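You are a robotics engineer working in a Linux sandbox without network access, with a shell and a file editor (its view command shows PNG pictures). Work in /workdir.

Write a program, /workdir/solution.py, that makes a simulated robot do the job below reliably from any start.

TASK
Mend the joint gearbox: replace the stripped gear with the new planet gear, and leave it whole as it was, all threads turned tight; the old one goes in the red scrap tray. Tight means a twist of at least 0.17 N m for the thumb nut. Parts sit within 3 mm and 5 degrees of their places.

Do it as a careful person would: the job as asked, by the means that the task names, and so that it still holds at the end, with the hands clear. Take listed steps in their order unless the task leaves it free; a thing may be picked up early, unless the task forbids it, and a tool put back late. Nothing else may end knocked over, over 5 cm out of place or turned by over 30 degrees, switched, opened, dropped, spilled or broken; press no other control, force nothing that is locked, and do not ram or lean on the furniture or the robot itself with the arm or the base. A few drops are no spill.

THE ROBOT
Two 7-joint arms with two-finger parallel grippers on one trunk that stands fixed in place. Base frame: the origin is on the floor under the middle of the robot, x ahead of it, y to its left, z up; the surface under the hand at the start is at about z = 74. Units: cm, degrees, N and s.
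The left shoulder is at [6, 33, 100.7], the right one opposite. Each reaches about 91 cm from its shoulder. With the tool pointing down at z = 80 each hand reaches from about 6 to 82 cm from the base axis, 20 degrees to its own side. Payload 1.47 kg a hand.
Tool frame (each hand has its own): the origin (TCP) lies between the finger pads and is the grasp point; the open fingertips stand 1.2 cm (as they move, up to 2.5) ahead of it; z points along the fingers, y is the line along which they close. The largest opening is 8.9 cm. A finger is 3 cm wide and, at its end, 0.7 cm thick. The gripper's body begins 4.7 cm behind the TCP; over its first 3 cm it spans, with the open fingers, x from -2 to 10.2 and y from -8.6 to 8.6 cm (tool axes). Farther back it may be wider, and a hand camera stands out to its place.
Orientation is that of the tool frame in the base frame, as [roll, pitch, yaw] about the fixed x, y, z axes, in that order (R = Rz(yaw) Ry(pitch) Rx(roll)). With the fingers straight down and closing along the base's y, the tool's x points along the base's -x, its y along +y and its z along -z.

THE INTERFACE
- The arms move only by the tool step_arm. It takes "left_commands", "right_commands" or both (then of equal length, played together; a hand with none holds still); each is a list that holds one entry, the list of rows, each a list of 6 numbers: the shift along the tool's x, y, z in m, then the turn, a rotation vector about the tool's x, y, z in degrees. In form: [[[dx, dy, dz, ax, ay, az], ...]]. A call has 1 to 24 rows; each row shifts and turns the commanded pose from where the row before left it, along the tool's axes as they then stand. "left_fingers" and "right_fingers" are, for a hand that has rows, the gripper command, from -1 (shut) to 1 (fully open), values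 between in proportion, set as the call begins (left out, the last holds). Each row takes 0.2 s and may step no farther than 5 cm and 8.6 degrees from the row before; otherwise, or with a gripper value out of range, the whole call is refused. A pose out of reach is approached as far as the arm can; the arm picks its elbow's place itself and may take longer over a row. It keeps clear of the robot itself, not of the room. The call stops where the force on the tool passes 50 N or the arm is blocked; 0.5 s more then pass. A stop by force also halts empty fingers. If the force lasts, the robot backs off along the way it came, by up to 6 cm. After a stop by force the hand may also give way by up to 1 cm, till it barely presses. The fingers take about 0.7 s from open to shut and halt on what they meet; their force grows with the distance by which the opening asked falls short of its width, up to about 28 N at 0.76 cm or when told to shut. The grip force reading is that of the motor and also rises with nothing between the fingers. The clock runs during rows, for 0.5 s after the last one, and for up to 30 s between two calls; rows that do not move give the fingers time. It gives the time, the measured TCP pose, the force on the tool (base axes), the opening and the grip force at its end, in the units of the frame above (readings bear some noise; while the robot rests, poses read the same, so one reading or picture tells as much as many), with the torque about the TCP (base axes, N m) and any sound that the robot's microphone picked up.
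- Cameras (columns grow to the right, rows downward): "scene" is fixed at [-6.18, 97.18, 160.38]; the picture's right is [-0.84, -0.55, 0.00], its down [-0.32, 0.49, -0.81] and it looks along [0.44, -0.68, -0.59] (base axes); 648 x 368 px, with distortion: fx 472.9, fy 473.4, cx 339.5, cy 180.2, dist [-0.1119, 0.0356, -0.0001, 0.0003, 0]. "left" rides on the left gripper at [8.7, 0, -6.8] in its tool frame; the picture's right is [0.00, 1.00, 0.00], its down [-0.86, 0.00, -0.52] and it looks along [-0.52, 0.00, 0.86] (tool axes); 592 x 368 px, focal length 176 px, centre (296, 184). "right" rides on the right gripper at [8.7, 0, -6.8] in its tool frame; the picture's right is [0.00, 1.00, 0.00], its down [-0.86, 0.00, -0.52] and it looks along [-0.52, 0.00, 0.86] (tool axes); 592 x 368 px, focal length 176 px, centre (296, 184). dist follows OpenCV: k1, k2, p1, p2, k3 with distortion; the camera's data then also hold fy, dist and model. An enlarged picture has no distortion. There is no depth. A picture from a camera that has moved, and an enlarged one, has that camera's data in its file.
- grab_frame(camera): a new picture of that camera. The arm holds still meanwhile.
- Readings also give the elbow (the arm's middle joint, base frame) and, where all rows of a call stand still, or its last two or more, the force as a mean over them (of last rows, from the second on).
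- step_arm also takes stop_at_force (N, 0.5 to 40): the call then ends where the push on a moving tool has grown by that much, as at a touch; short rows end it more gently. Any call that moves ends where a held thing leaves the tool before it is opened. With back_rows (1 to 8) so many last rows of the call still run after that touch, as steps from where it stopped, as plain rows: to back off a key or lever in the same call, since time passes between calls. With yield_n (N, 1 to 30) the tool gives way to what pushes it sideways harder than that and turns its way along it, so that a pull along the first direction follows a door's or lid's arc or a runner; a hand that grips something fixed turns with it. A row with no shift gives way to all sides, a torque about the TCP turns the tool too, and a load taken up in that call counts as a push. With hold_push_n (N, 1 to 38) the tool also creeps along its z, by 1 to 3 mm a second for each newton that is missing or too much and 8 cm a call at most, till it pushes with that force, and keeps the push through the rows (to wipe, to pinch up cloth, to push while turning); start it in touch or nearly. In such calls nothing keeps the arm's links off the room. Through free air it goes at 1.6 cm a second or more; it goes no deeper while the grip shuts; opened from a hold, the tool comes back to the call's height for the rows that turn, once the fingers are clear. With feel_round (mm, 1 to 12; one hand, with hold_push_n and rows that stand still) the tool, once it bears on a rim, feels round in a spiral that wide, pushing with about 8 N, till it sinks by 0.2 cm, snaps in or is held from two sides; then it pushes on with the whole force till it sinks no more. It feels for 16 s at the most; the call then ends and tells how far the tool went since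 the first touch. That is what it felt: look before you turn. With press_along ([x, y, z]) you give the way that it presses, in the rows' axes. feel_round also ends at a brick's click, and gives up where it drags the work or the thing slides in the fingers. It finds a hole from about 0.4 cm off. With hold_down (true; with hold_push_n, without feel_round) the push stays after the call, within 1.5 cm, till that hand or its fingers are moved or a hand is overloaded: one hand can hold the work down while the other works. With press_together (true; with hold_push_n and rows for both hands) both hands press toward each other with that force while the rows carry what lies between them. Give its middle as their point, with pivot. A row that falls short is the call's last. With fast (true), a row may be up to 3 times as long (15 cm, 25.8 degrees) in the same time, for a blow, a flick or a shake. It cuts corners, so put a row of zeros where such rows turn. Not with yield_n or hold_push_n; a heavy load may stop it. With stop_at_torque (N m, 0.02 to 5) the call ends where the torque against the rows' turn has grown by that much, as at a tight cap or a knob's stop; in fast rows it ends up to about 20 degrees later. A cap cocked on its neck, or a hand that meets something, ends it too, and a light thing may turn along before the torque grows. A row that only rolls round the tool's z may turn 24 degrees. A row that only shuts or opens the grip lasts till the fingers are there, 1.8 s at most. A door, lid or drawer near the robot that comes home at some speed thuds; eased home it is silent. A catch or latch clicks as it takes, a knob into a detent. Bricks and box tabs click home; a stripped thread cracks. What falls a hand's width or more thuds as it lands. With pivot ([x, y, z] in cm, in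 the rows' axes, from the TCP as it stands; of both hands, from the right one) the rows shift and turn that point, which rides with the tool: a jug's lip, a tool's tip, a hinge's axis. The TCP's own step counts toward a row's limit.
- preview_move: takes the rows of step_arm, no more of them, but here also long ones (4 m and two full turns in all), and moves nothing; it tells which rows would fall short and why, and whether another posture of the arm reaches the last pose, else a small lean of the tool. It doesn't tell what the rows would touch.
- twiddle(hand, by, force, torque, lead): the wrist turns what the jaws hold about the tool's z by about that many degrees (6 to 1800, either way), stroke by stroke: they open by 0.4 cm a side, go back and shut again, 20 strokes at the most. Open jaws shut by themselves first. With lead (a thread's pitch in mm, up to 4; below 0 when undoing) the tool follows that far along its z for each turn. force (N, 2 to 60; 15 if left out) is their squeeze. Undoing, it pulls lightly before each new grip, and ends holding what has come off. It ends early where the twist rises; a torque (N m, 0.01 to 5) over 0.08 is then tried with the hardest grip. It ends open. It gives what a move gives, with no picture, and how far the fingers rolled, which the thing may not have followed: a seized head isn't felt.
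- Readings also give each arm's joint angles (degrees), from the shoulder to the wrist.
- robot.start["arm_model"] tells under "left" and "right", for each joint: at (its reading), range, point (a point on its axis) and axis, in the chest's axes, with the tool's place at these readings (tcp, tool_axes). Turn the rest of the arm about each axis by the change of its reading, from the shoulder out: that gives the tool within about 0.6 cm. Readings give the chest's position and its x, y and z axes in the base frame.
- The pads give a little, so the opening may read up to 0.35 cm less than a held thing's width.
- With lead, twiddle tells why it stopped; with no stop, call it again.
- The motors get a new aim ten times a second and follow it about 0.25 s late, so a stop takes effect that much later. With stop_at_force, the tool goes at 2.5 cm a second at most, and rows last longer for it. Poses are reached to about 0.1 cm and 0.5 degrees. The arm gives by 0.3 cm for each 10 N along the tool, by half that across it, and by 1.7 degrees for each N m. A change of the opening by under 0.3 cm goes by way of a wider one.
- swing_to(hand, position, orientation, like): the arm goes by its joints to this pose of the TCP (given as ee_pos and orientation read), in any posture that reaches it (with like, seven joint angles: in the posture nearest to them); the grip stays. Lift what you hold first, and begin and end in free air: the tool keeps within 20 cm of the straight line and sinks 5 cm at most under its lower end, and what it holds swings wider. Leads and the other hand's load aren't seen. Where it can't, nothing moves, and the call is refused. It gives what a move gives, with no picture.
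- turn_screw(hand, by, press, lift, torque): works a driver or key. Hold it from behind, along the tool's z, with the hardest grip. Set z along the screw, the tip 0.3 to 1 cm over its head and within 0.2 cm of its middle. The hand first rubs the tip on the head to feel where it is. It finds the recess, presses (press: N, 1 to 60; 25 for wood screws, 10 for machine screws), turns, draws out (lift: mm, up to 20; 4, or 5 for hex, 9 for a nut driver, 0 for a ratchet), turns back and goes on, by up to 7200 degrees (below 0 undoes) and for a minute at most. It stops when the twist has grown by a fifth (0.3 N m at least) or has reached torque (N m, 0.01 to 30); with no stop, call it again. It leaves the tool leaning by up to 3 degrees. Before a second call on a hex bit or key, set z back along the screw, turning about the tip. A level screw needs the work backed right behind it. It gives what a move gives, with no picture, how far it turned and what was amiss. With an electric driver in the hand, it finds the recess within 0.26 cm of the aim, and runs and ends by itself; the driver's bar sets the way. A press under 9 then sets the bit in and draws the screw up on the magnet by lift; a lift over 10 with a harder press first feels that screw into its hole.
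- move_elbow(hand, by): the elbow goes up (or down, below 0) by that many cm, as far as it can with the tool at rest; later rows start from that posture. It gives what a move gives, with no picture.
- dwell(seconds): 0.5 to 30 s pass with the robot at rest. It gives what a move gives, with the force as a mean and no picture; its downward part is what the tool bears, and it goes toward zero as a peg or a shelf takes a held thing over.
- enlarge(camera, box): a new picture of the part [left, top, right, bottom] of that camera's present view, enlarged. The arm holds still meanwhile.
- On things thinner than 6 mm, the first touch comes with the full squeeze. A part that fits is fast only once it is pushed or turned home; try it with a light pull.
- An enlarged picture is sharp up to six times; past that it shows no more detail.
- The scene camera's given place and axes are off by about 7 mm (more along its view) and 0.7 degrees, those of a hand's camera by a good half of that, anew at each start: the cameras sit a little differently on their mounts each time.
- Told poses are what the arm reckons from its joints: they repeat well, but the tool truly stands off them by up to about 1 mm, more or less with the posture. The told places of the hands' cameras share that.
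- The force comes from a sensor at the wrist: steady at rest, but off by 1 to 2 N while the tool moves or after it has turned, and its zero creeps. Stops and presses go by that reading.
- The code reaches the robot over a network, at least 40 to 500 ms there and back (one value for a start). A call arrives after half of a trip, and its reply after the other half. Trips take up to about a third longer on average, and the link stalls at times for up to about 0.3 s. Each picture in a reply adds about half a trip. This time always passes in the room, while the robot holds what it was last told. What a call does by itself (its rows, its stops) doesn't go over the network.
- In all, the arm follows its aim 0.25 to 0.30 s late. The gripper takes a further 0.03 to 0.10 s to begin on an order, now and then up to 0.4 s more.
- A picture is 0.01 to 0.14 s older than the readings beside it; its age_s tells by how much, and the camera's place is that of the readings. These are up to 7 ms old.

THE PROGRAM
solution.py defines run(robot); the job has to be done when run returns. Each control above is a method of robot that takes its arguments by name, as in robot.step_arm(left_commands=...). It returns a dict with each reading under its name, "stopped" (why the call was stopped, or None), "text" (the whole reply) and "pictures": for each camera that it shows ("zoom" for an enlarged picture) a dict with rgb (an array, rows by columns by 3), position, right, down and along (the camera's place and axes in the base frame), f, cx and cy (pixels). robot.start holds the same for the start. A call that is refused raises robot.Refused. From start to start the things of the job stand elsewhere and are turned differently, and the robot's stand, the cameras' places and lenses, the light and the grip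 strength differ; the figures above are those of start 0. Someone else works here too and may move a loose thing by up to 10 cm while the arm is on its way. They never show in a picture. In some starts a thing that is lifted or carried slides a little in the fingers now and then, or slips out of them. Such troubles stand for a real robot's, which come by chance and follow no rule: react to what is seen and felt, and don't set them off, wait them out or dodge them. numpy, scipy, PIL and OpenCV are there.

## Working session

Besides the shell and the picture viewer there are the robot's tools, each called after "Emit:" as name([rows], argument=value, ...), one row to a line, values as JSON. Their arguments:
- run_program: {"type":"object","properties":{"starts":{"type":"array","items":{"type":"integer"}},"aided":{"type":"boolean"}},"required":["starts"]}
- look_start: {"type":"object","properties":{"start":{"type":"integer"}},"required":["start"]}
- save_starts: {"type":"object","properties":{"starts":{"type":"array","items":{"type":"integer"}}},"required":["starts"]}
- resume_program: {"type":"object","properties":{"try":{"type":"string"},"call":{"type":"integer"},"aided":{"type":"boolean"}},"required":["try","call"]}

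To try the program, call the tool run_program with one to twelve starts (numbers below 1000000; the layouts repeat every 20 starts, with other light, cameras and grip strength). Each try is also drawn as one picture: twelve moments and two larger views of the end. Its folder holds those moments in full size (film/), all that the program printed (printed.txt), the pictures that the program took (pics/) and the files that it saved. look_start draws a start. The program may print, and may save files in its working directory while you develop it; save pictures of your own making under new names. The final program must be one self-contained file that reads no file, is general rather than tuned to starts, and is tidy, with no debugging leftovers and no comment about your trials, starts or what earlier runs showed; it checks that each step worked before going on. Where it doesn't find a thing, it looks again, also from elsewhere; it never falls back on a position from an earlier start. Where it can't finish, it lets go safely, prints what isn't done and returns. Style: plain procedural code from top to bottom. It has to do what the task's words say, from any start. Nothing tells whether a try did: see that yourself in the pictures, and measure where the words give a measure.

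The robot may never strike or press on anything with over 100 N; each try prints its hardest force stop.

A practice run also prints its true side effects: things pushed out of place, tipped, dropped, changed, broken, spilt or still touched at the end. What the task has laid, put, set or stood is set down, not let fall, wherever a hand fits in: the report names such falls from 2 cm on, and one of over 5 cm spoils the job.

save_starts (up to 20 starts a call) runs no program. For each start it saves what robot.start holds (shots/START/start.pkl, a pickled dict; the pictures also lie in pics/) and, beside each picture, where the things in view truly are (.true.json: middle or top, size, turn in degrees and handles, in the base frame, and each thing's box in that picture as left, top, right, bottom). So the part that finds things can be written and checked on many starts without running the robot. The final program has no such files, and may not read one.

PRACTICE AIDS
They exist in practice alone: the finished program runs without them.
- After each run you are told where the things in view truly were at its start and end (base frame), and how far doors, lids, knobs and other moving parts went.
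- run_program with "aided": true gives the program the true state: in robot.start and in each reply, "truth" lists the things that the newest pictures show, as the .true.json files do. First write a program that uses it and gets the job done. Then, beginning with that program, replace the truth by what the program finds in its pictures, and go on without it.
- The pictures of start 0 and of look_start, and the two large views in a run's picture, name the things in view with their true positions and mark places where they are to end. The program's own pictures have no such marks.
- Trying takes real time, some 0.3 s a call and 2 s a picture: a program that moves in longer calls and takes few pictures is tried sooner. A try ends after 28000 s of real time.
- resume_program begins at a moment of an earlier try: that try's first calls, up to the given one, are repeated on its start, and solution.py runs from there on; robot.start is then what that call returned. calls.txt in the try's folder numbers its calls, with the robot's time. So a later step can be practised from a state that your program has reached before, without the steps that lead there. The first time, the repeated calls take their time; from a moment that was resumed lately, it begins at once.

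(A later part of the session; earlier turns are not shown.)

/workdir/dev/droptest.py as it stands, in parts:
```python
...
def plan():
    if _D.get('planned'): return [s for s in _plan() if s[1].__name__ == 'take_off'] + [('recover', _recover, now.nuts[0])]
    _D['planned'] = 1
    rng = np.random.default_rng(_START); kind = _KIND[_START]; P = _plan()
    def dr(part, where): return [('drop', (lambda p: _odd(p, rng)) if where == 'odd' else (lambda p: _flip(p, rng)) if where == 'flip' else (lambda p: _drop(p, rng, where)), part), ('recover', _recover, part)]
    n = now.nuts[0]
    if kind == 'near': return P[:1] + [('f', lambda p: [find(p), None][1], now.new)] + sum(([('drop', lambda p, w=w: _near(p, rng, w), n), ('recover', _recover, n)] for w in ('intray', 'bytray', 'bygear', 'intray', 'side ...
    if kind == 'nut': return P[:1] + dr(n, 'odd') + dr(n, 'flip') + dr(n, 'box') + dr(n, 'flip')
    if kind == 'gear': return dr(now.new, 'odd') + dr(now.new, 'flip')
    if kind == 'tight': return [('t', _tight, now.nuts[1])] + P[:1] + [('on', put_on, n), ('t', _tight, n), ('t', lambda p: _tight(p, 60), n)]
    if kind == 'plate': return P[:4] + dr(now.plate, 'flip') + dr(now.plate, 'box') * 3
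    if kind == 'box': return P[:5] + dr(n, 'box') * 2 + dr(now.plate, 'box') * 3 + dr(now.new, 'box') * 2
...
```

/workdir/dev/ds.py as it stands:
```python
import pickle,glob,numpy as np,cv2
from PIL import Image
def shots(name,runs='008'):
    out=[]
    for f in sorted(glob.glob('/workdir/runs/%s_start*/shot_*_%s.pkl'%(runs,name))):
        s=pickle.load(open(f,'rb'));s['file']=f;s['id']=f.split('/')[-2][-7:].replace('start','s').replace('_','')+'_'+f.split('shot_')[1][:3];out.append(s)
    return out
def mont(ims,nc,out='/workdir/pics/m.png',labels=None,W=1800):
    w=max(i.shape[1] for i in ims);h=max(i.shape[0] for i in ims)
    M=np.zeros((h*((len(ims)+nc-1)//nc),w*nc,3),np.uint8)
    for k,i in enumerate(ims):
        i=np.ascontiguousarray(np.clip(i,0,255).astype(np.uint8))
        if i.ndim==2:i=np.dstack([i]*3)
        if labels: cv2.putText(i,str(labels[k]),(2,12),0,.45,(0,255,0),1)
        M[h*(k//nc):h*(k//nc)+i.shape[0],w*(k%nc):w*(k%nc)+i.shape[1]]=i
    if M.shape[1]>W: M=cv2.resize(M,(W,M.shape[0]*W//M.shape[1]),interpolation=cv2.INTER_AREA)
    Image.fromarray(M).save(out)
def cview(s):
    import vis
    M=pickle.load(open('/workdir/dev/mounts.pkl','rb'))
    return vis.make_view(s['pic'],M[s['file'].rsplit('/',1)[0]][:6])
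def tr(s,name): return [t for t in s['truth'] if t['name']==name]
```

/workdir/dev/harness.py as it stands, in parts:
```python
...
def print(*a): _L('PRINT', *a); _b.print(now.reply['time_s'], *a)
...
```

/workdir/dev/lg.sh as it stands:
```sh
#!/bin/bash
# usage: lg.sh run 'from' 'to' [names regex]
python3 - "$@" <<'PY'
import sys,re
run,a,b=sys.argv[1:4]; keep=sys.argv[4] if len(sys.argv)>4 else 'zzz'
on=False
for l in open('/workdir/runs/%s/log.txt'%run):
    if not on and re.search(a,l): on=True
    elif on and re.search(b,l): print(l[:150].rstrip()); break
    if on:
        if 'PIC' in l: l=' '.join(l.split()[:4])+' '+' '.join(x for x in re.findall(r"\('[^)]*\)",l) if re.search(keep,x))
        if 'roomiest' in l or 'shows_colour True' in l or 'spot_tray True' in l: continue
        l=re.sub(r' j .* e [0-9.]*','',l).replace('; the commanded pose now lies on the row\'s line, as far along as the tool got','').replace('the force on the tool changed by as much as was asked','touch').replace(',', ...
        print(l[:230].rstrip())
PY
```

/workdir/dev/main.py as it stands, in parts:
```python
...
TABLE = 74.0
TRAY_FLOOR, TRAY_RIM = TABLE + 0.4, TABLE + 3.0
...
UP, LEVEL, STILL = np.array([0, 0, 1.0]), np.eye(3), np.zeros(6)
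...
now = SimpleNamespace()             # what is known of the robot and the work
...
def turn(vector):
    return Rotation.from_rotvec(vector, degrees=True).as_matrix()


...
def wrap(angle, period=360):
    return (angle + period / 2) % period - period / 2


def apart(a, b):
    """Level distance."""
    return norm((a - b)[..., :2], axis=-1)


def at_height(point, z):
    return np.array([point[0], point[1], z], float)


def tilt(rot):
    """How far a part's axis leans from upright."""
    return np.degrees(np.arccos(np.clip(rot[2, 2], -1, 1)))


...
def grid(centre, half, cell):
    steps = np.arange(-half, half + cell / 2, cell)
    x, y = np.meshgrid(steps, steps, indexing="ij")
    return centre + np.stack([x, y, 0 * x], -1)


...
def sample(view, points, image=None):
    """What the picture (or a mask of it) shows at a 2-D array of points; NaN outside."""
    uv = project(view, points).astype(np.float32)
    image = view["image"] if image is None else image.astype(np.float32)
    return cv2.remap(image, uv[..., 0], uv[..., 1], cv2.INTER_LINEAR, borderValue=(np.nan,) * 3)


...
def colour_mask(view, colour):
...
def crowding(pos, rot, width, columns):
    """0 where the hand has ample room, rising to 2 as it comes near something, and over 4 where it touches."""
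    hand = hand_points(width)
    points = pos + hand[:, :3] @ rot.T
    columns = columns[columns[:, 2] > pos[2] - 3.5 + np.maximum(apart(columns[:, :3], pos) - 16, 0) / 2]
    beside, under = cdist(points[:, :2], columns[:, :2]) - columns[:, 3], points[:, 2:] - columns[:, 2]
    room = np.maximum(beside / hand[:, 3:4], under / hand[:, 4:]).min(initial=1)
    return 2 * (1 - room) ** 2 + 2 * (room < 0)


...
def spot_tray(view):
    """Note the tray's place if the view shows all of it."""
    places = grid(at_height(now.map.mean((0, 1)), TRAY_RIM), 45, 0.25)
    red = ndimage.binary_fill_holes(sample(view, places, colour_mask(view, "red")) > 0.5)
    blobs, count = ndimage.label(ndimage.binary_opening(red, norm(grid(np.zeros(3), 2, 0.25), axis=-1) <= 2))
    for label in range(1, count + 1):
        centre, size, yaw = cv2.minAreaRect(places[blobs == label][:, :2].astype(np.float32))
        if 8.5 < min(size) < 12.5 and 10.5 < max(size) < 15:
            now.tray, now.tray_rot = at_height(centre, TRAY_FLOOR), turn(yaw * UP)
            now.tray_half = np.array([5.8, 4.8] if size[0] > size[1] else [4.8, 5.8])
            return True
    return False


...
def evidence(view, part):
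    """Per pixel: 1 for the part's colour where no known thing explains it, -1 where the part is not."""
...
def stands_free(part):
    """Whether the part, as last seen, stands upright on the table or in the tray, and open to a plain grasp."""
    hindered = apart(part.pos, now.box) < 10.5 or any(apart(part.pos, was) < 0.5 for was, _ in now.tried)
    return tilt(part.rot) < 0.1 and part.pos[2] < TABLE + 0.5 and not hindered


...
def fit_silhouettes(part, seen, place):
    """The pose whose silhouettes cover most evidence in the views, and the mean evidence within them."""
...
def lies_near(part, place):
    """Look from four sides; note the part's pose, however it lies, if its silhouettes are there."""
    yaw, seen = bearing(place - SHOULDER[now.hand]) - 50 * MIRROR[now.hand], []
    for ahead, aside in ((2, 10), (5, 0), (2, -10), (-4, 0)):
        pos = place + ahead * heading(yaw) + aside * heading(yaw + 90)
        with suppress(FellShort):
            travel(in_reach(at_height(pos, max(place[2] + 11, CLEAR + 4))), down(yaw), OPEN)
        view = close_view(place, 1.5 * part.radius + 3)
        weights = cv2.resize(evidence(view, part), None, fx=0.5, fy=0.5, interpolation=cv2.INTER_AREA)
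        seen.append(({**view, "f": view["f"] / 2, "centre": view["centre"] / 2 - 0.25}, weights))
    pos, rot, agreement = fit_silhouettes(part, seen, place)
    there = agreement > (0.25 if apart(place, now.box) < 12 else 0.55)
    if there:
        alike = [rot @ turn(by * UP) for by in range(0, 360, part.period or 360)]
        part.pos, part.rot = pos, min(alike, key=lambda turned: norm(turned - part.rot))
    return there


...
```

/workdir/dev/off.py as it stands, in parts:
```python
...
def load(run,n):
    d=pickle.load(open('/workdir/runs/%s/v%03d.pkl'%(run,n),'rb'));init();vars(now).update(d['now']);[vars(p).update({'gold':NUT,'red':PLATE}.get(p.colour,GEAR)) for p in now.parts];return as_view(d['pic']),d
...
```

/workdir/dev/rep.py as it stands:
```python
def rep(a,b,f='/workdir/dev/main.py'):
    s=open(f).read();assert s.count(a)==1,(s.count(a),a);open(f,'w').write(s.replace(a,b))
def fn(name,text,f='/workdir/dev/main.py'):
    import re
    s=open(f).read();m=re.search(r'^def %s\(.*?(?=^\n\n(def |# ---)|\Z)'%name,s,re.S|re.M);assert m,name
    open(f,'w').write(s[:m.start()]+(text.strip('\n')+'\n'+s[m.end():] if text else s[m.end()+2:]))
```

```bash
cd /workdir/dev && ./lg.sh 021_start107 'DROP.*intray' 'PRINT' 'thumb.*7[45]\.' | grep -v "^ M" | cut -c1-120 | sed -n 1,75p | grep -v "PIC\|search\|fit" ; cat > t9.py <<'E'
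from off import *
import glob,re
def spot(view):
    places = grid(at_height(now.map.mean((0, 1)), TRAY_RIM), 45, 0.25)
    red = ndimage.binary_fill_holes(sample(view, places, colour_mask(view, "red")) > 0.5)
    blobs, count = ndimage.label(ndimage.binary_opening(red, norm(grid(np.zeros(3), 2, 0.25), axis=-1) <= 2))
    for label in range(1, count + 1):
        centre, size, yaw = cv2.minAreaRect(places[blobs == label][:, :2].astype(np.float32))
        if 8.5 < min(size) < 12.5 and 10.5 < max(size) < 15:
            c,rot= at_height(centre, TRAY_FLOOR), turn(yaw * UP)
            half = np.array([5.8, 4.8] if size[0] > size[1] else [4.8, 5.8])
            local=((view['eye']-c)@rot)[:2]
            wall=np.sign(local)*np.maximum(abs(local)-half,0)*3/(view['eye'][2]-TABLE)
            return c,c-rot[:,:2]@(wall/2),np.array(size)-abs(wall)-2*half,yaw
R=[]
for run in sorted(glob.glob('/workdir/runs/02[01]_start*')+glob.glob('/workdir/runs/01[45]_start*')):
    run=run.split('/')[-1];k=0
    for n in range(10,120):
        try: v,d=load(run,n)
        except Exception: break
        if d['stack'][-1]!='survey' or not d['truth']: continue
        T=[t for t in d['truth'] if t['name']=='red scrap tray']
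        r=spot(v)
        if T and r:
            t=np.array(T[0]['top']);R.append((apart(r[0],t),apart(r[1],t),*r[2],wrap(r[3]-T[0]['yaw'],90)));k+=1
        if k>=2:break
R=np.array(R);print(len(R));print(np.percentile(R,[0,10,50,90,100],axis=0))
E
python3 t9.py
```

```text
DROP first thumb nut intray
> let_go t 190.4 call 94
 let_go None
 survey None [ 36.77 -10.09 78.3 ] -42.02
> fetch first thumb nut t 195.7 call 98
>> find first thumb nut t 195.7 call 98
>>> stands_near first thumb nut [42.84 5.72 76.72] t 195.7 call 98
 stands_near False [42.84 5.72 76.72]R(y-0.0 t0.4)[ 0.  -0.01 1. ]
 sightings ([43.24 6.36 75. ][ 39.51 -42.41 75. ])
>>> stands_near first thumb nut [43.24 6.36 75. ] t 202.9 call 103
 stands_near False [42.84 5.72 76.72]R(y-0.0 t0.4)[ 0.  -0.01 1. ]
>>> lies_near first thumb nut [43.24 6.36 75. ] t 206.1 call 105
 lies_near False [42.84 5.72 76.72]R(y-0.0 t0.4)[ 0.  -0.01 1. ]
>>> stands_near first thumb nut [ 39.51 -42.41 75. ] t 213.2 call 113
 stands_near False [42.84 5.72 76.72]R(y-0.0 t0.4)[ 0.  -0.01 1. ]
>>> lies_near first thumb nut [ 39.51 -42.41 75. ] t 221.4 call 115
 lies_near False [42.84 5.72 76.72]R(y-0.0 t0.4)[ 0.  -0.01 1. ]
 locate_box view [ 36.76 -10.1  78.3 ] -42.01
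 sightings ()
 sightings ([42.85 5.75 75. ])
>>> stands_near first thumb nut [42.85 5.75 75. ] t 238.9 call 127
 stands_near False [42.84 5.72 76.72]R(y-0.0 t0.4)[ 0.  -0.01 1. ]
>>> lies_near first thumb nut [42.85 5.75 75. ] t 240.9 call 129
 lies_near False [42.84 5.72 76.72]R(y-0.0 t0.4)[ 0.  -0.01 1. ]
 sightings ([43.51 6.03 75. ][ 39.55 -42.54 75. ])
>>> stands_near first thumb nut [43.51 6.03 75. ] t 256.5 call 140
 stands_near False [42.84 5.72 76.72]R(y-0.0 t0.4)[ 0.  -0.01 1. ]
>>> lies_near first thumb nut [43.51 6.03 75. ] t 260.5 call 142
 lies_near False [42.84 5.72 76.72]R(y-0.0 t0.4)[ 0.  -0.01 1. ]
>>> stands_near first thumb nut [ 39.55 -42.54 75. ] t 269.2 call 150
 stands_near False [42.84 5.72 76.72]R(y-0.0 t0.4)[ 0.  -0.01 1. ]
>>> lies_near first thumb nut [ 39.55 -42.54 75. ] t 276.7 call 152Traceback (most recent call last):
  File "/workdir/dev/t9.py", line 21, in <module>
    if d['stack'][-1]!='survey' or not d['truth']: continue
       ~~~~~~~~~~^^^^
IndexError: list index out of range
```

```bash
cd /workdir/dev && sed -i "s/d\['stack'\]\[-1\]!='survey'/d['stack'][-1:]!=['survey']/" t9.py && python3 t9.py; cat > t10.py <<'E'
from off import *
import sys
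run='021_start107';seq=[];k=0;ims=[]
for n in range(20,70):
    v,d=load(run,n)
    if d['stack'][-1:]==['lies_near']:
        part=now.nuts[0]
        w=cv2.resize(evidence(v, part), None, fx=0.5, fy=0.5, interpolation=cv2.INTER_AREA)
        seq.append(({**v, "f": v["f"] / 2, "centre": v["centre"] / 2 - 0.25}, w))
        if len(seq)==4:
            v=seq[1][0];ray=v['axes']@[*((np.array(w.shape[::-1])/2-v['centre'])/v['f']),1];place=v['eye']+ray*(75-v['eye'][2])/ray[2]
            pos,rot,a=fit_silhouettes(part,seq,place);print(n,place,pos+0.9*rot[:,2],tilt(rot),a)
            if k==0:
                cv2.imwrite('o.png',np.vstack([np.hstack([cv2.resize(s[0]['image'],(320,200))[...,::-1] for s in seq]),np.hstack([cv2.resize(s[1],(320,200))[...,None].repeat(3,2)*127+127 for s in seq])]))
            k+=1;seq=[]
            if k>3:break
E
python3 t10.py
```

```text
60
[[ 0.04  0.01 -0.79 -1.06 -1.79]
 [ 0.35  0.04 -0.17 -0.74 -1.  ]
 [ 0.62  0.17  0.04 -0.18  0.  ]
 [ 0.88  0.31  0.3   0.38  0.27]
 [ 1.01  0.37  0.46  0.42  1.74]]
27 [43.13  6.35 75.  ] [43.26  6.38 75.8 ] 110.41648247186028 0.32291372493645865
32 [ 39.43 -42.35  75.  ] [ 39.61 -41.72  75.21] 93.0111298971099 0.49726921539896096
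39 [42.8   5.72 75.  ] [43.31  6.38 75.79] 109.42032186358557 0.3402546061221529
45 [43.46  5.98 75.  ] [43.26  6.37 75.77] 107.16022043148799 0.3288675958188153[ WARN:0@2.246] global loadsave.cpp:1063 imwrite_ Unsupported depth image for selected encoder is fallbacked to CV_8U.
```

View /workdir/dev/o.png

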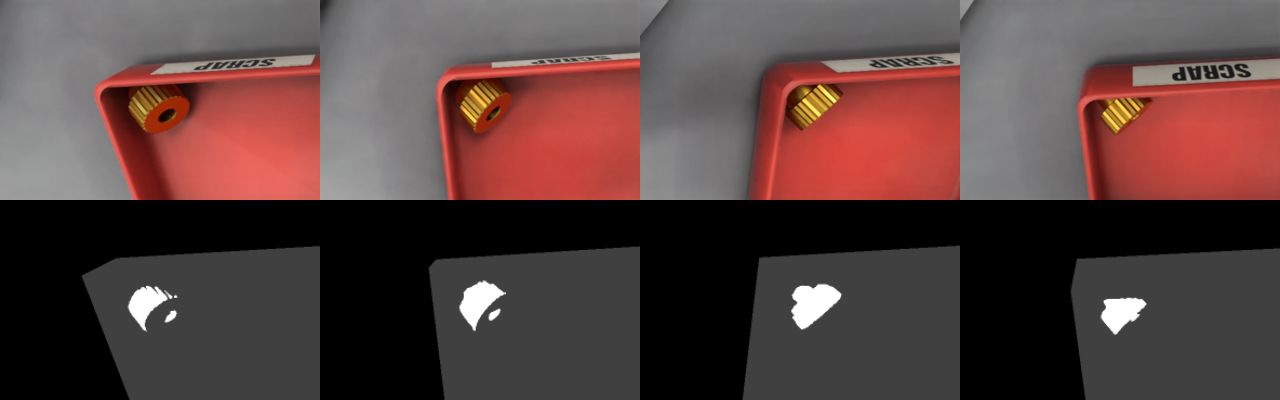

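```bash
cd /workdir/dev && python3 - <<'E'
from rep import *
fn('in_tray','''
def beyond_wall(points):
    """How far outside the tray's wall the points lie; below 0 inside it."""
    return (abs((points - now.tray) @ now.tray_rot)[..., :2] - now.tray_half).max(-1)


def in_tray(point):
    return bool(beyond_wall(point) < 0)
''')
rep('''    room = np.maximum(beside / hand[:, 3:4], under / hand[:, 4:]).min(initial=1)
''','''    beside = np.column_stack([beside, beyond_wall(points) * np.sign(beyond_wall(pos + 2.5 * rot[:, 2])) - 0.2])
    under = np.column_stack([under, points[:, 2] - TRAY_RIM])
    room = np.maximum(beside / hand[:, 3:4], under / hand[:, 4:]).min(initial=1)
''')
rep('''            now.tray, now.tray_rot = at_height(centre, TRAY_FLOOR), turn(yaw * UP)
            now.tray_half = np.array([5.8, 4.8] if size[0] > size[1] else [4.8, 5.8])
            return True
''','''            now.tray_rot, now.tray_half = turn(yaw * UP), np.array([5.8, 4.8] if size[0] > size[1] else [4.8, 5.8])
            eye = (view["eye"] - at_height(centre, TABLE)) @ now.tray_rot
            walls_seen = (eye[:2] - np.clip(eye[:2], -now.tray_half, now.tray_half)) * (TRAY_RIM - TABLE) / eye[2]
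            now.tray = at_height(centre, TRAY_FLOOR) - now.tray_rot[:, :2] @ walls_seen / 2
            return True
''')
rep('''    there = agreement > (0.25 if apart(place, now.box) < 12 else 0.55)
''','''    half_hidden = apart(place, now.box) < 12 or part.period is None and beyond_wall(pos) < 2
    there = agreement > (0.25 if half_hidden else 0.55)
''')
E
grep -n "def crowding" -A14 main.py
```

```text
553:def crowding(pos, rot, width, columns):
554-    """0 where the hand has ample room, rising to 2 as it comes near something, and over 4 where it touches."""
555-    hand = hand_points(width)
556-    points = pos + hand[:, :3] @ rot.T
557-    columns = columns[columns[:, 2] > pos[2] - 3.5 + np.maximum(apart(columns[:, :3], pos) - 16, 0) / 2]
558-    beside, under = cdist(points[:, :2], columns[:, :2]) - columns[:, 3], points[:, 2:] - columns[:, 2]
559-    beside = np.column_stack([beside, beyond_wall(points) * np.sign(beyond_wall(pos + 2.5 * rot[:, 2])) - 0.2])
560-    under = np.column_stack([under, points[:, 2] - TRAY_RIM])
561-    room = np.maximum(beside / hand[:, 3:4], under / hand[:, 4:]).min(initial=1)
562-    return 2 * (1 - room) ** 2 + 2 * (room < 0)
563-
564-
565-def roomiest(options, but=None):
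566-    """Of the options (position, orientation, opening, cost), the best for room, reach and turning.
567-
```

```bash
cd /workdir/dev && python3 - <<'E'
from rep import *
rep('''    hindered = apart(part.pos, now.box) < 10.5 or any(apart(part.pos, was) < 0.5 for was, _ in now.tried)
    return tilt(part.rot) < 0.1 and part.pos[2] < TABLE + 0.5 and not hindered
''','''    hemmed_in = apart(part.pos, now.box) < 10.5 or abs(beyond_wall(part.pos)) < 2
    missed = any(apart(part.pos, was) < 0.5 for was, _ in now.tried)
    return tilt(part.rot) < 0.1 and part.pos[2] < TABLE + 0.5 and not (hemmed_in or missed)
''')
rep("('intray', 'bytray', 'bygear', 'intray', 'side')","('bytray', 'bytray', 'intray', 'intray')",'droptest.py')
E
cat main.py harness.py droptest.py > ../solution.py
```

```text
(no output)
```

Emit:
run_program(starts=[100,102,104,107,108,114], aided=true)

```text
start 100: the program ran to its end; ended at 1278 s after 411 calls; force stops 0; side effects: none; picture: runs/022_start100/film.png
truly, at the start (base frame, cm): joint motor middle [38.3, 16.9, 78.2], turned -92.0 degrees; ring gear middle [38.3, 16.9, 78.9], turned -2.0 degrees; sun gear middle [38.3, 16.9, 79.6], turned -92.0 degrees; planet gear middle [42.3, 16.7, 79.6], turned -2.0 degrees; planet gear middle [43.9, 1.0, 75.3], turned 56.0 degrees; planet gear middle [36.1, 13.4, 79.6], turned -122.0 degrees; keeper plate middle [39.3, 16.8, 81.9], turned -92.0 degrees; thumb nut middle [42.3, 16.7, 82.4], turned -92.0 degrees; thumb nut middle [36.4, 20.4, 82.4], turned -92.0 degrees; thumb nut middle [36.1, 13.4, 82.4], turned -92.0 degrees; stripped gear middle [36.4, 20.4, 79.6], turned 118.0 degrees; red scrap tray top [54.1, 11.7, 74.4], turned 91.0 degrees; scrap tray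 middle [54.1, 11.7, 75.5], turned 91.0 degrees; gearbox leaflet middle [73.2, 6.0, 87.3], turned -94.0 degrees; orange plug middle [39.4, -26.9, 74.7], turned 0.0 degrees; red plug middle [33.2, -26.9, 74.7], turned 0.0 degrees
truly, at the end (base frame, cm): joint motor middle [38.3, 16.8, 78.2], turned -92.0 degrees; ring gear middle [38.3, 16.8, 78.9], turned -2.0 degrees; sun gear middle [38.3, 16.8, 79.6], turned -92.0 degrees; planet gear middle [42.3, 16.7, 79.6], turned -2.0 degrees; planet gear middle [43.9, 1.0, 75.3], turned 56.0 degrees; planet gear middle [36.1, 13.4, 79.6], turned -122.0 degrees; keeper plate middle [39.3, 16.8, 81.9], turned -92.0 degrees; thumb nut middle [50.9, 16.0, 75.3], turned -123.0 degrees; thumb nut middle [36.4, 20.4, 82.4], turned -92.0 degrees; thumb nut middle [36.1, 13.4, 82.4], turned -92.0 degrees; stripped gear middle [36.4, 20.4, 79.6], turned 118.0 degrees; red scrap tray top [54.2, 11.6, 74.4], turned 91.0 degrees; red plug middle [33.2, -26.9, 74.7], turned 0.0 degrees; black plug middle [27.0, -26.9, 74.6], turned 0.0 degrees; orange plug middle [39.4, -26.9, 74.7], turned 0.0 degrees
426.2 recovered first thumb nut
632.5 recovered first thumb nut
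760.0 Trying to recover: the first thumb nut had to be drawn away from the tray's wall.
816.4 Trying to recover: the first thumb nut had to be drawn away from the tray's wall.
873.3 Trying to recover: the first thumb nut had to be drawn away from the tray's wall.
929.5 Trying to recover: the first thumb nut had to be drawn away from the tray's wall.
985.7 Trying to recover: the first thumb nut had to be drawn away from the tray's wall.
1041.5 Trying to recover: the first thumb nut had to be drawn away from the tray's wall.
1098.1 Trying to recover: the first thumb nut had to be drawn away from the tray's wall.
1154.3 Trying to recover: the first thumb nut had to be drawn away from the tray's wall.
1210.5 Trying to recover: the first thumb nut had to be drawn away from the tray's wall.
1266.7 Trying to recover: the first thumb nut had to be drawn away from the tray's wall.
1278.1 Not done: recover; drop; recover

start 102: the program ran to its end; ended at 663 s after 325 calls; force stops 0; side effects: none; picture: runs/022_start102/film.png
truly, at the start (base frame, cm): joint motor middle [44.7, 2.2, 78.2], turned -107.0 degrees; ring gear middle [44.7, 2.2, 78.9], turned -17.0 degrees; sun gear middle [44.7, 2.2, 79.6], turned -107.0 degrees; planet gear middle [48.6, 1.0, 79.6], turned -17.0 degrees; planet gear middle [27.3, -10.0, 75.3], turned -16.0 degrees; planet gear middle [41.7, -0.5, 79.6], turned -137.0 degrees; keeper plate middle [45.7, 1.9, 81.9], turned -107.0 degrees; thumb nut middle [48.5, 1.0, 82.4], turned -107.0 degrees; thumb nut middle [43.8, 6.2, 82.4], turned -107.0 degrees; thumb nut middle [41.7, -0.5, 82.4], turned -107.0 degrees; stripped gear middle [43.8, 6.1, 79.6], turned 103.0 degrees; red scrap tray top [46.5, 20.5,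 74.4], turned -90.0 degrees; scrap tray middle [46.5, 20.5, 75.5], turned -90.0 degrees; orange plug middle [39.4, -31.9, 74.7], turned 0.0 degrees; red plug middle [33.2, -31.9, 74.7], turned 0.0 degrees; black plug middle [27.0, -31.9, 74.6], turned 0.0 degrees
truly, at the end (base frame, cm): joint motor middle [44.7, 2.2, 78.2], turned -107.0 degrees; ring gear middle [44.7, 2.2, 78.9], turned -17.0 degrees; sun gear middle [44.7, 2.2, 79.6], turned -107.0 degrees; planet gear middle [48.6, 1.0, 79.6], turned -17.0 degrees; planet gear middle [27.3, -10.0, 75.3], turned -16.0 degrees; planet gear middle [41.7, -0.5, 79.6], turned -137.0 degrees; keeper plate middle [45.7, 1.9, 81.9], turned -107.0 degrees; thumb nut middle [32.0, 12.3, 74.9], turned -10.0 degrees; thumb nut middle [43.8, 6.2, 82.4], turned -107.0 degrees; thumb nut middle [41.7, -0.5, 82.4], turned -107.0 degrees; stripped gear middle [43.8, 6.1, 79.6], turned 103.0 degrees; red scrap tray top [46.6, 20.5, 74.4], turned -90.0 degrees; red plug middle [33.2, -31.9, 74.7], turned 0.0 degrees; black plug middle [27.0, -31.9, 74.6], turned 0.0 degrees; orange plug middle [39.4, -31.9, 74.7], turned 0.0 degrees
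234.4 recovered first thumb nut
500.1 recovered first thumb nut
539.6 Trying to drop: the arm does not get to its pose.
549.9 Trying to drop: the arm does not get to its pose.
560.1 Trying to drop: the arm does not get to its pose.
570.5 Trying to drop: the arm does not get to its pose.
580.7 Trying to drop: the arm does not get to its pose.
590.9 Trying to drop: the arm does not get to its pose.
601.1 Trying to drop: the arm does not get to its pose.
611.4 Trying to drop: the arm does not get to its pose.
622.0 Trying to drop: the arm does not get to its pose.
632.2 Trying to drop: the arm does not get to its pose.
663.0 Not done: drop; recover; drop; recover

start 104: the program ran to its end; ended at 918 s after 333 calls; force stops 0; side effects: none; picture: runs/022_start104/film.png
truly, at the start (base frame, cm): joint motor middle [41.2, -14.7, 78.2], turned -106.0 degrees; ring gear middle [41.2, -14.7, 78.9], turned -16.0 degrees; sun gear middle [41.2, -14.7, 79.6], turned -106.0 degrees; planet gear middle [45.1, -15.8, 79.6], turned -16.0 degrees; planet gear middle [56.3, -7.3, 75.3], turned -73.0 degrees; planet gear middle [38.2, -17.5, 79.6], turned -136.0 degrees; keeper plate middle [42.2, -15.0, 81.9], turned -106.0 degrees; thumb nut middle [45.1, -15.8, 82.4], turned -106.0 degrees; thumb nut middle [40.2, -10.8, 82.4], turned -106.0 degrees; thumb nut middle [38.3, -17.5, 82.4], turned -106.0 degrees; stripped gear middle [40.2, -10.9, 79.6], turned 104.0 degrees; red scrap tray top [56.5, 10.5, 74.4], turned -90.0 degrees; black plug middle [37.0, -41.9, 74.6], turned 0.0 degrees; red plug middle [43.2, -41.9, 74.7], turned 0.0 degrees; orange plug middle [49.4, -41.9, 74.7], turned 0.0 degrees; scrap tray middle [56.5, 10.5, 75.5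], turned -90.0 degrees
truly, at the end (base frame, cm): joint motor middle [41.2, -14.7, 78.2], turned -106.0 degrees; ring gear middle [41.2, -14.7, 78.9], turned -16.0 degrees; sun gear middle [41.2, -14.7, 79.6], turned -106.0 degrees; planet gear middle [45.1, -15.8, 79.6], turned -16.0 degrees; planet gear middle [56.3, -7.3, 75.3], turned -73.0 degrees; planet gear middle [38.3, -17.5, 79.6], turned -136.0 degrees; keeper plate middle [42.2, -15.0, 81.9], turned -106.0 degrees; thumb nut middle [53.2, 15.8, 75.3], turned -55.0 degrees; thumb nut middle [40.2, -10.8, 82.4], turned -106.0 degrees; thumb nut middle [38.3, -17.5, 82.4], turned -106.0 degrees; stripped gear middle [40.2, -10.9, 79.6], turned 104.0 degrees; red scrap tray top [56.6, 11.4, 74.4], turned -90.0 degrees; black plug middle [37.0, -41.9, 74.6], turned 0.0 degrees; red plug middle [43.2, -41.9, 74.7], turned 0.0 degrees; orange plug middle [49.4, -41.9, 74.7], turned 0.0 degrees
340.0 recovered first thumb nut
395.9 recovered first thumb nut
502.4 Trying to recover: the first thumb nut had to be drawn away from the tray's wall.
548.5 Trying to recover: the first thumb nut had to be drawn away from the tray's wall.
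592.2 Trying to recover: the first thumb nut had to be drawn away from the tray's wall.
636.7 Trying to recover: the first thumb nut had to be drawn away from the tray's wall.
677.4 Trying to recover: the first thumb nut had to be drawn away from the tray's wall.
727.0 Trying to recover: the first thumb nut had to be drawn away from the tray's wall.
773.4 Trying to recover: the first thumb nut had to be drawn away from the tray's wall.
818.9 Trying to recover: the first thumb nut had to be drawn away from the tray's wall.
863.5 Trying to recover: the first thumb nut had to be drawn away from the tray's wall.
907.0 Trying to recover: the first thumb nut had to be drawn away from the tray's wall.
918.1 Not done: recover; drop; recover

start 107: the program ran to its end; ended at 780 s after 314 calls; force stops 0; side effects: none; picture: runs/022_start107/film.png
truly, at the start (base frame, cm): joint motor middle [36.7, -10.0, 78.2], turned -132.0 degrees; ring gear middle [36.7, -10.0, 78.9], turned -42.0 degrees; sun gear middle [36.7, -10.0, 79.6], turned -132.0 degrees; planet gear middle [39.7, -12.7, 79.6], turned -42.0 degrees; planet gear middle [60.1, -15.6, 75.3], turned -107.0 degrees; planet gear middle [32.8, -11.3, 79.6], turned -162.0 degrees; keeper plate middle [37.5, -10.7, 81.9], turned -132.0 degrees; thumb nut middle [39.7, -12.7, 82.4], turned -132.0 degrees; thumb nut middle [37.6, -6.1, 82.4], turned -132.0 degrees; thumb nut middle [32.9, -11.3, 82.4], turned -132.0 degrees; stripped gear middle [37.6, -6.1, 79.6], turned 78.0 degrees; red scrap tray top [46.5, 10.5, 74.4], turned -90.0 degrees; scrap tray middle [46.5, 10.5, 75.5], turned -90.0 degrees; orange plug middle [39.4, -41.9, 74.7], turned 0.0 degrees; red plug middle [33.2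, -41.9, 74.7], turned 0.0 degrees; gearbox leaflet middle [76.2, -4.8, 87.3], turned -89.0 degrees
truly, at the end (base frame, cm): joint motor middle [36.7, -10.0, 78.2], turned -132.0 degrees; ring gear middle [36.7, -10.0, 78.9], turned -42.0 degrees; sun gear middle [36.7, -10.0, 79.6], turned -132.0 degrees; planet gear middle [39.7, -12.7, 79.6], turned -42.0 degrees; planet gear middle [60.1, -15.6, 75.3], turned -107.0 degrees; planet gear middle [32.8, -11.3, 79.6], turned -162.0 degrees; keeper plate middle [37.5, -10.7, 81.9], turned -132.0 degrees; thumb nut middle [53.1, -1.4, 74.9], turned -35.0 degrees; thumb nut middle [37.6, -6.1, 82.4], turned -132.0 degrees; thumb nut middle [32.9, -11.3, 82.4], turned -132.0 degrees; stripped gear middle [37.6, -6.1, 79.6], turned 78.0 degrees; red scrap tray top [46.7, 9.2, 74.4], turned -90.0 degrees; red plug middle [33.2, -41.9, 74.7], turned 0.0 degrees; black plug middle [27.0, -41.9, 74.6], turned 0.0 degrees; orange plug middle [39.4, -41.9, 74.7], turned 0.0 degrees
312.4 recovered first thumb nut
525.4 recovered first thumb nut
648.5 recovered first thumb nut
765.2 recovered first thumb nut
780.0 The gearbox is mended.

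start 108: the program ran to its end; ended at 1073 s after 463 calls; force stops 0; side effects: none; picture: runs/022_start108/film.png
truly, at the start (base frame, cm): joint motor middle [51.6, -14.5, 78.2], turned -98.0 degrees; ring gear middle [51.6, -14.5, 78.9], turned -8.0 degrees; sun gear middle [51.6, -14.5, 79.6], turned -98.0 degrees; planet gear middle [55.6, -15.1, 79.6], turned -8.0 degrees; planet gear middle [32.8, -19.3, 75.3], turned 140.0 degrees; planet gear middle [49.1, -17.8, 79.6], turned -128.0 degrees; keeper plate middle [52.6, -14.7, 81.9], turned -98.0 degrees; thumb nut middle [55.6, -15.1, 82.4], turned -98.0 degrees; thumb nut middle [50.0, -10.8, 82.4], turned -98.0 degrees; thumb nut middle [49.1, -17.7, 82.4], turned -98.0 degrees; stripped gear middle [50.1, -10.9, 79.6], turned 112.0 degrees; red scrap tray top [31.4, -4.9, 74.4], turned -44.0 degrees; scrap tray middle [31.4, -4.9, 75.5], turned -44.0 degrees; gearbox leaflet middle [73.9, -6.3, 87.3], turned -92.0 degrees; orange plug middle [39.4, -41.9, 74.7], turned 0.0 degrees; red plug middle [33.2, -41.9, 74.7], turned 0.0 degrees
truly, at the end (base frame, cm): joint motor middle [51.6, -14.5, 78.2], turned -98.0 degrees; ring gear middle [51.6, -14.5, 78.9], turned -8.0 degrees; sun gear middle [51.6, -14.5, 79.6], turned -98.0 degrees; planet gear middle [55.6, -15.1, 79.6], turned -8.0 degrees; planet gear middle [32.8, -19.3, 75.3], turned 140.0 degrees; planet gear middle [49.1, -17.8, 79.6], turned -128.0 degrees; keeper plate middle [52.6, -14.7, 81.9], turned -98.0 degrees; thumb nut middle [49.1, 6.3, 74.9], turned -152.0 degrees; thumb nut middle [50.0, -10.8, 82.4], turned -98.0 degrees; thumb nut middle [49.1, -17.7, 82.4], turned -98.0 degrees; stripped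 gear middle [50.1, -10.9, 79.6], turned 112.0 degrees; red scrap tray top [31.4, -4.8, 74.4], turned -44.0 degrees; red plug middle [33.2, -41.9, 74.7], turned 0.0 degrees; black plug middle [27.0, -41.9, 74.6], turned 0.0 degrees; orange plug middle [39.4, -41.9, 74.7], turned 0.0 degrees
406.1 recovered first thumb nut
692.6 recovered first thumb nut
816.9 recovered first thumb nut
1059.9 recovered first thumb nut
1072.5 The gearbox is mended.

start 114: the program ran to its end; ended at 957 s after 285 calls; force stops 0; side effects: none; picture: runs/022_start114/film.png
truly, at the start (base frame, cm): joint motor middle [32.7, -17.7, 78.2], turned -78.0 degrees; ring gear middle [32.7, -17.7, 78.9], turned 12.0 degrees; sun gear middle [32.7, -17.7, 79.6], turned -78.0 degrees; planet gear middle [36.6, -16.8, 79.6], turned 12.0 degrees; planet gear middle [54.1, -23.9, 75.3], turned -122.0 degrees; planet gear middle [31.4, -21.6, 79.6], turned -108.0 degrees; keeper plate middle [33.7, -17.5, 81.9], turned -78.0 degrees; thumb nut middle [36.6, -16.8, 82.4], turned -78.0 degrees; thumb nut middle [29.9, -14.7, 82.4], turned -78.0 degrees; thumb nut middle [31.5, -21.6, 82.4], turned -78.0 degrees; stripped gear middle [30.0, -14.8, 79.6], turned 132.0 degrees; red scrap tray top [50.9, -3.9, 74.4], turned 83.0 degrees; scrap tray middle [50.9, -3.9, 75.5], turned 83.0 degrees; gearbox leaflet middle [71.1, -1.0, 87.3], turned -89.0 degrees; orange plug middle [39.4, -36.9, 74.7], turned 0.0 degrees; red plug middle [33.2, -36.9, 74.7], turned 0.0 degrees
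truly, at the end (base frame, cm): joint motor middle [32.7, -17.7, 78.2], turned -78.0 degrees; ring gear middle [32.7, -17.7, 78.9], turned 12.0 degrees; sun gear middle [32.7, -17.7, 79.6], turned -78.0 degrees; planet gear middle [36.7, -16.8, 79.6], turned 12.0 degrees; planet gear middle [54.1, -23.9, 75.3], turned -122.0 degrees; planet gear middle [31.4, -21.6, 79.6], turned -108.0 degrees; keeper plate middle [33.7, -17.5, 81.9], turned -78.0 degrees; thumb nut middle [47.0, -5.8, 75.3], turned -69.0 degrees; thumb nut middle [29.9, -14.7, 82.4], turned -78.0 degrees; thumb nut middle [31.5, -21.6, 82.4], turned -78.0 degrees; stripped gear middle [30.0, -14.8, 79.6], turned 132.0 degrees; red scrap tray top [51.2, -2.2, 74.4], turned 80.0 degrees; red plug middle [33.2, -36.9, 74.7], turned 0.0 degrees; black plug middle [27.0, -36.9, 74.6], turned 0.0 degrees; orange plug middle [39.4, -36.9, 74.7], turned 0.0 degrees
291.5 recovered first thumb nut
346.8 recovered first thumb nut
433.4 Trying to recover: the first thumb nut had to be drawn away from the tray's wall.
490.1 Trying to recover: the first thumb nut had to be drawn away from the tray's wall.
547.5 Trying to recover: the first thumb nut had to be drawn away from the tray's wall.
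604.7 Trying to recover: the first thumb nut had to be drawn away from the tray's wall.
661.5 Trying to recover: the first thumb nut had to be drawn away from the tray's wall.
718.3 Trying to recover: the first thumb nut had to be drawn away from the tray's wall.
774.9 Trying to recover: the first thumb nut had to be drawn away from the tray's wall.
831.7 Trying to recover: the first thumb nut had to be drawn away from the tray's wall.
888.7 Trying to recover: the first thumb nut had to be drawn away from the tray's wall.
946.1 Trying to recover: the first thumb nut had to be drawn away from the tray's wall.
956.9 Not done: recover; drop; recover
```

```bash
cd /workdir/dev && for s in 100 114; do ./lg.sh 022_start$s 'DROP.*intray' 'PRINT' 'thumb.*7[45]\.|scrap' | tail -11; done; ./lg.sh 022_start102 'PRINT recovered' 'PRINT Trying' | tail -6
```

```text
 search (0.60454917[51.  15.96 74.4 ]R(y0.0 t0.0))
 fit ([51.04 15.93 74.4 ]R(y0.0 t0.0)0.98)
 stands_near True [51.04 15.93 74.4 ]R(y0.0 t0.0)[0. 0. 1.]
 find False [51.04 15.93 74.4 ]R(y0.0 t0.0)[0. 0. 1.]
>> pick first thumb nut t 716.6 call 304
 M 305 750.4 l step [51.72 15.0 87.13] [180.0 0.0 -54.0] F [0.3 0.3 -0.2] Mz 0.02 w 0.0
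 M 306 755.3 l step [51.65 14.99 79.33] [180.0 0.1 -54.3] F [-0.3 -0.3 -0.2] Mz -0.01 w 0.0
 M 307 757.3 l step [51.71 15.07 78.66] [180.0 0.1 -54.3] F [0.4 0.1 0.5] Mz -0.01 w 0.0 stopped in row 6 (left hand): touch
 lower -0.04
 M 308 760.0 l step [53.16 13.01 78.65] [180.0 0.1 -54.3] F [0.1 0.3 0.0] Mz 0.01 w 0.0
PRINT Trying to recover: the first thumb nut had to be drawn away from the tray's wall.
 search (0.6171998[46.87 -5.98 74.4 ]R(y0.0 t0.0))
 fit ([46.83 -6.01 74.4 ]R(y0.0 t0.0)0.97)
 stands_near True [46.83 -6.01 74.4 ]R(y0.0 t0.0)[0. 0. 1.]
 find False [46.83 -6.01 74.4 ]R(y0.0 t0.0)[0. 0. 1.]
>> pick first thumb nut t 390.7 call 178
 M 179 423.7 r step [47.65 -5.33 87.17] [179.8 -0.1 41.9] F [0.2 0.0 -0.3] Mz 0.01 w 0.0
 M 180 428.5 r step [47.65 -5.32 79.4] [179.8 -0.1 41.5] F [0.0 -0.1 0.6] Mz -0.01 w 0.0
 M 181 430.8 r step [47.74 -5.25 78.6] [-179.6 0.0 41.5] F [0.0 0.2 -0.1] Mz 0.0 w 0.0 stopped in row 8 (right hand): touch
 lower -0.10
 M 182 433.4 r step [49.51 -3.67 78.59] [179.9 0.0 42.0] F [-0.1 0.1 -0.1] Mz 0.0 w 0.0
PRINT Trying to recover: the first thumb nut had to be drawn away from the tray's wall.
 M 221 535.9 l step [46.31 13.55 90.74] [-179.0 -0.6 -74.7] F [0.1 -0.4 -0.5] Mz -0.01 w 2.39 left hand out of reach approached as far as the arm can: row 1 (row 1: joint 6 7 at its end (1 is at the shoulder); short by 2.1 cm and
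 REFUSED swing_to it found no way there; nothing moved
 M 223 537.3 l step [46.28 13.45 90.84] [-179.0 -0.6 -74.7] F [0.2 0.0 -0.4] Mz -0.01 w 2.39 left hand out of reach approached as far as the arm can: row 1 (row 1: joint 6 7 at its end (1 is at the shoulder); short by 2.0 cm and 7
 M 224 538.4 l step [46.11 13.4 90.94] [-179.0 -0.6 -75.2] F [0.1 -0.1 -0.4] Mz 0.0 w 2.39 left hand out of reach approached as far as the arm can: row 1 (row 1: joint 6 7 at its end (1 is at the shoulder); short by 2.0 cm and 7.0
 M 225 539.6 l step [46.02 13.23 91.05] [-178.5 -0.9 -75.7] F [0.0 0.4 -0.6] Mz -0.01 w 2.39 left hand out of reach approached as far as the arm can: row 1 (row 1: joint 6 7 at its end (1 is at the shoulder); short by 2.0 cm and 7
PRINT Trying to drop: the arm does not get to its pose.
```

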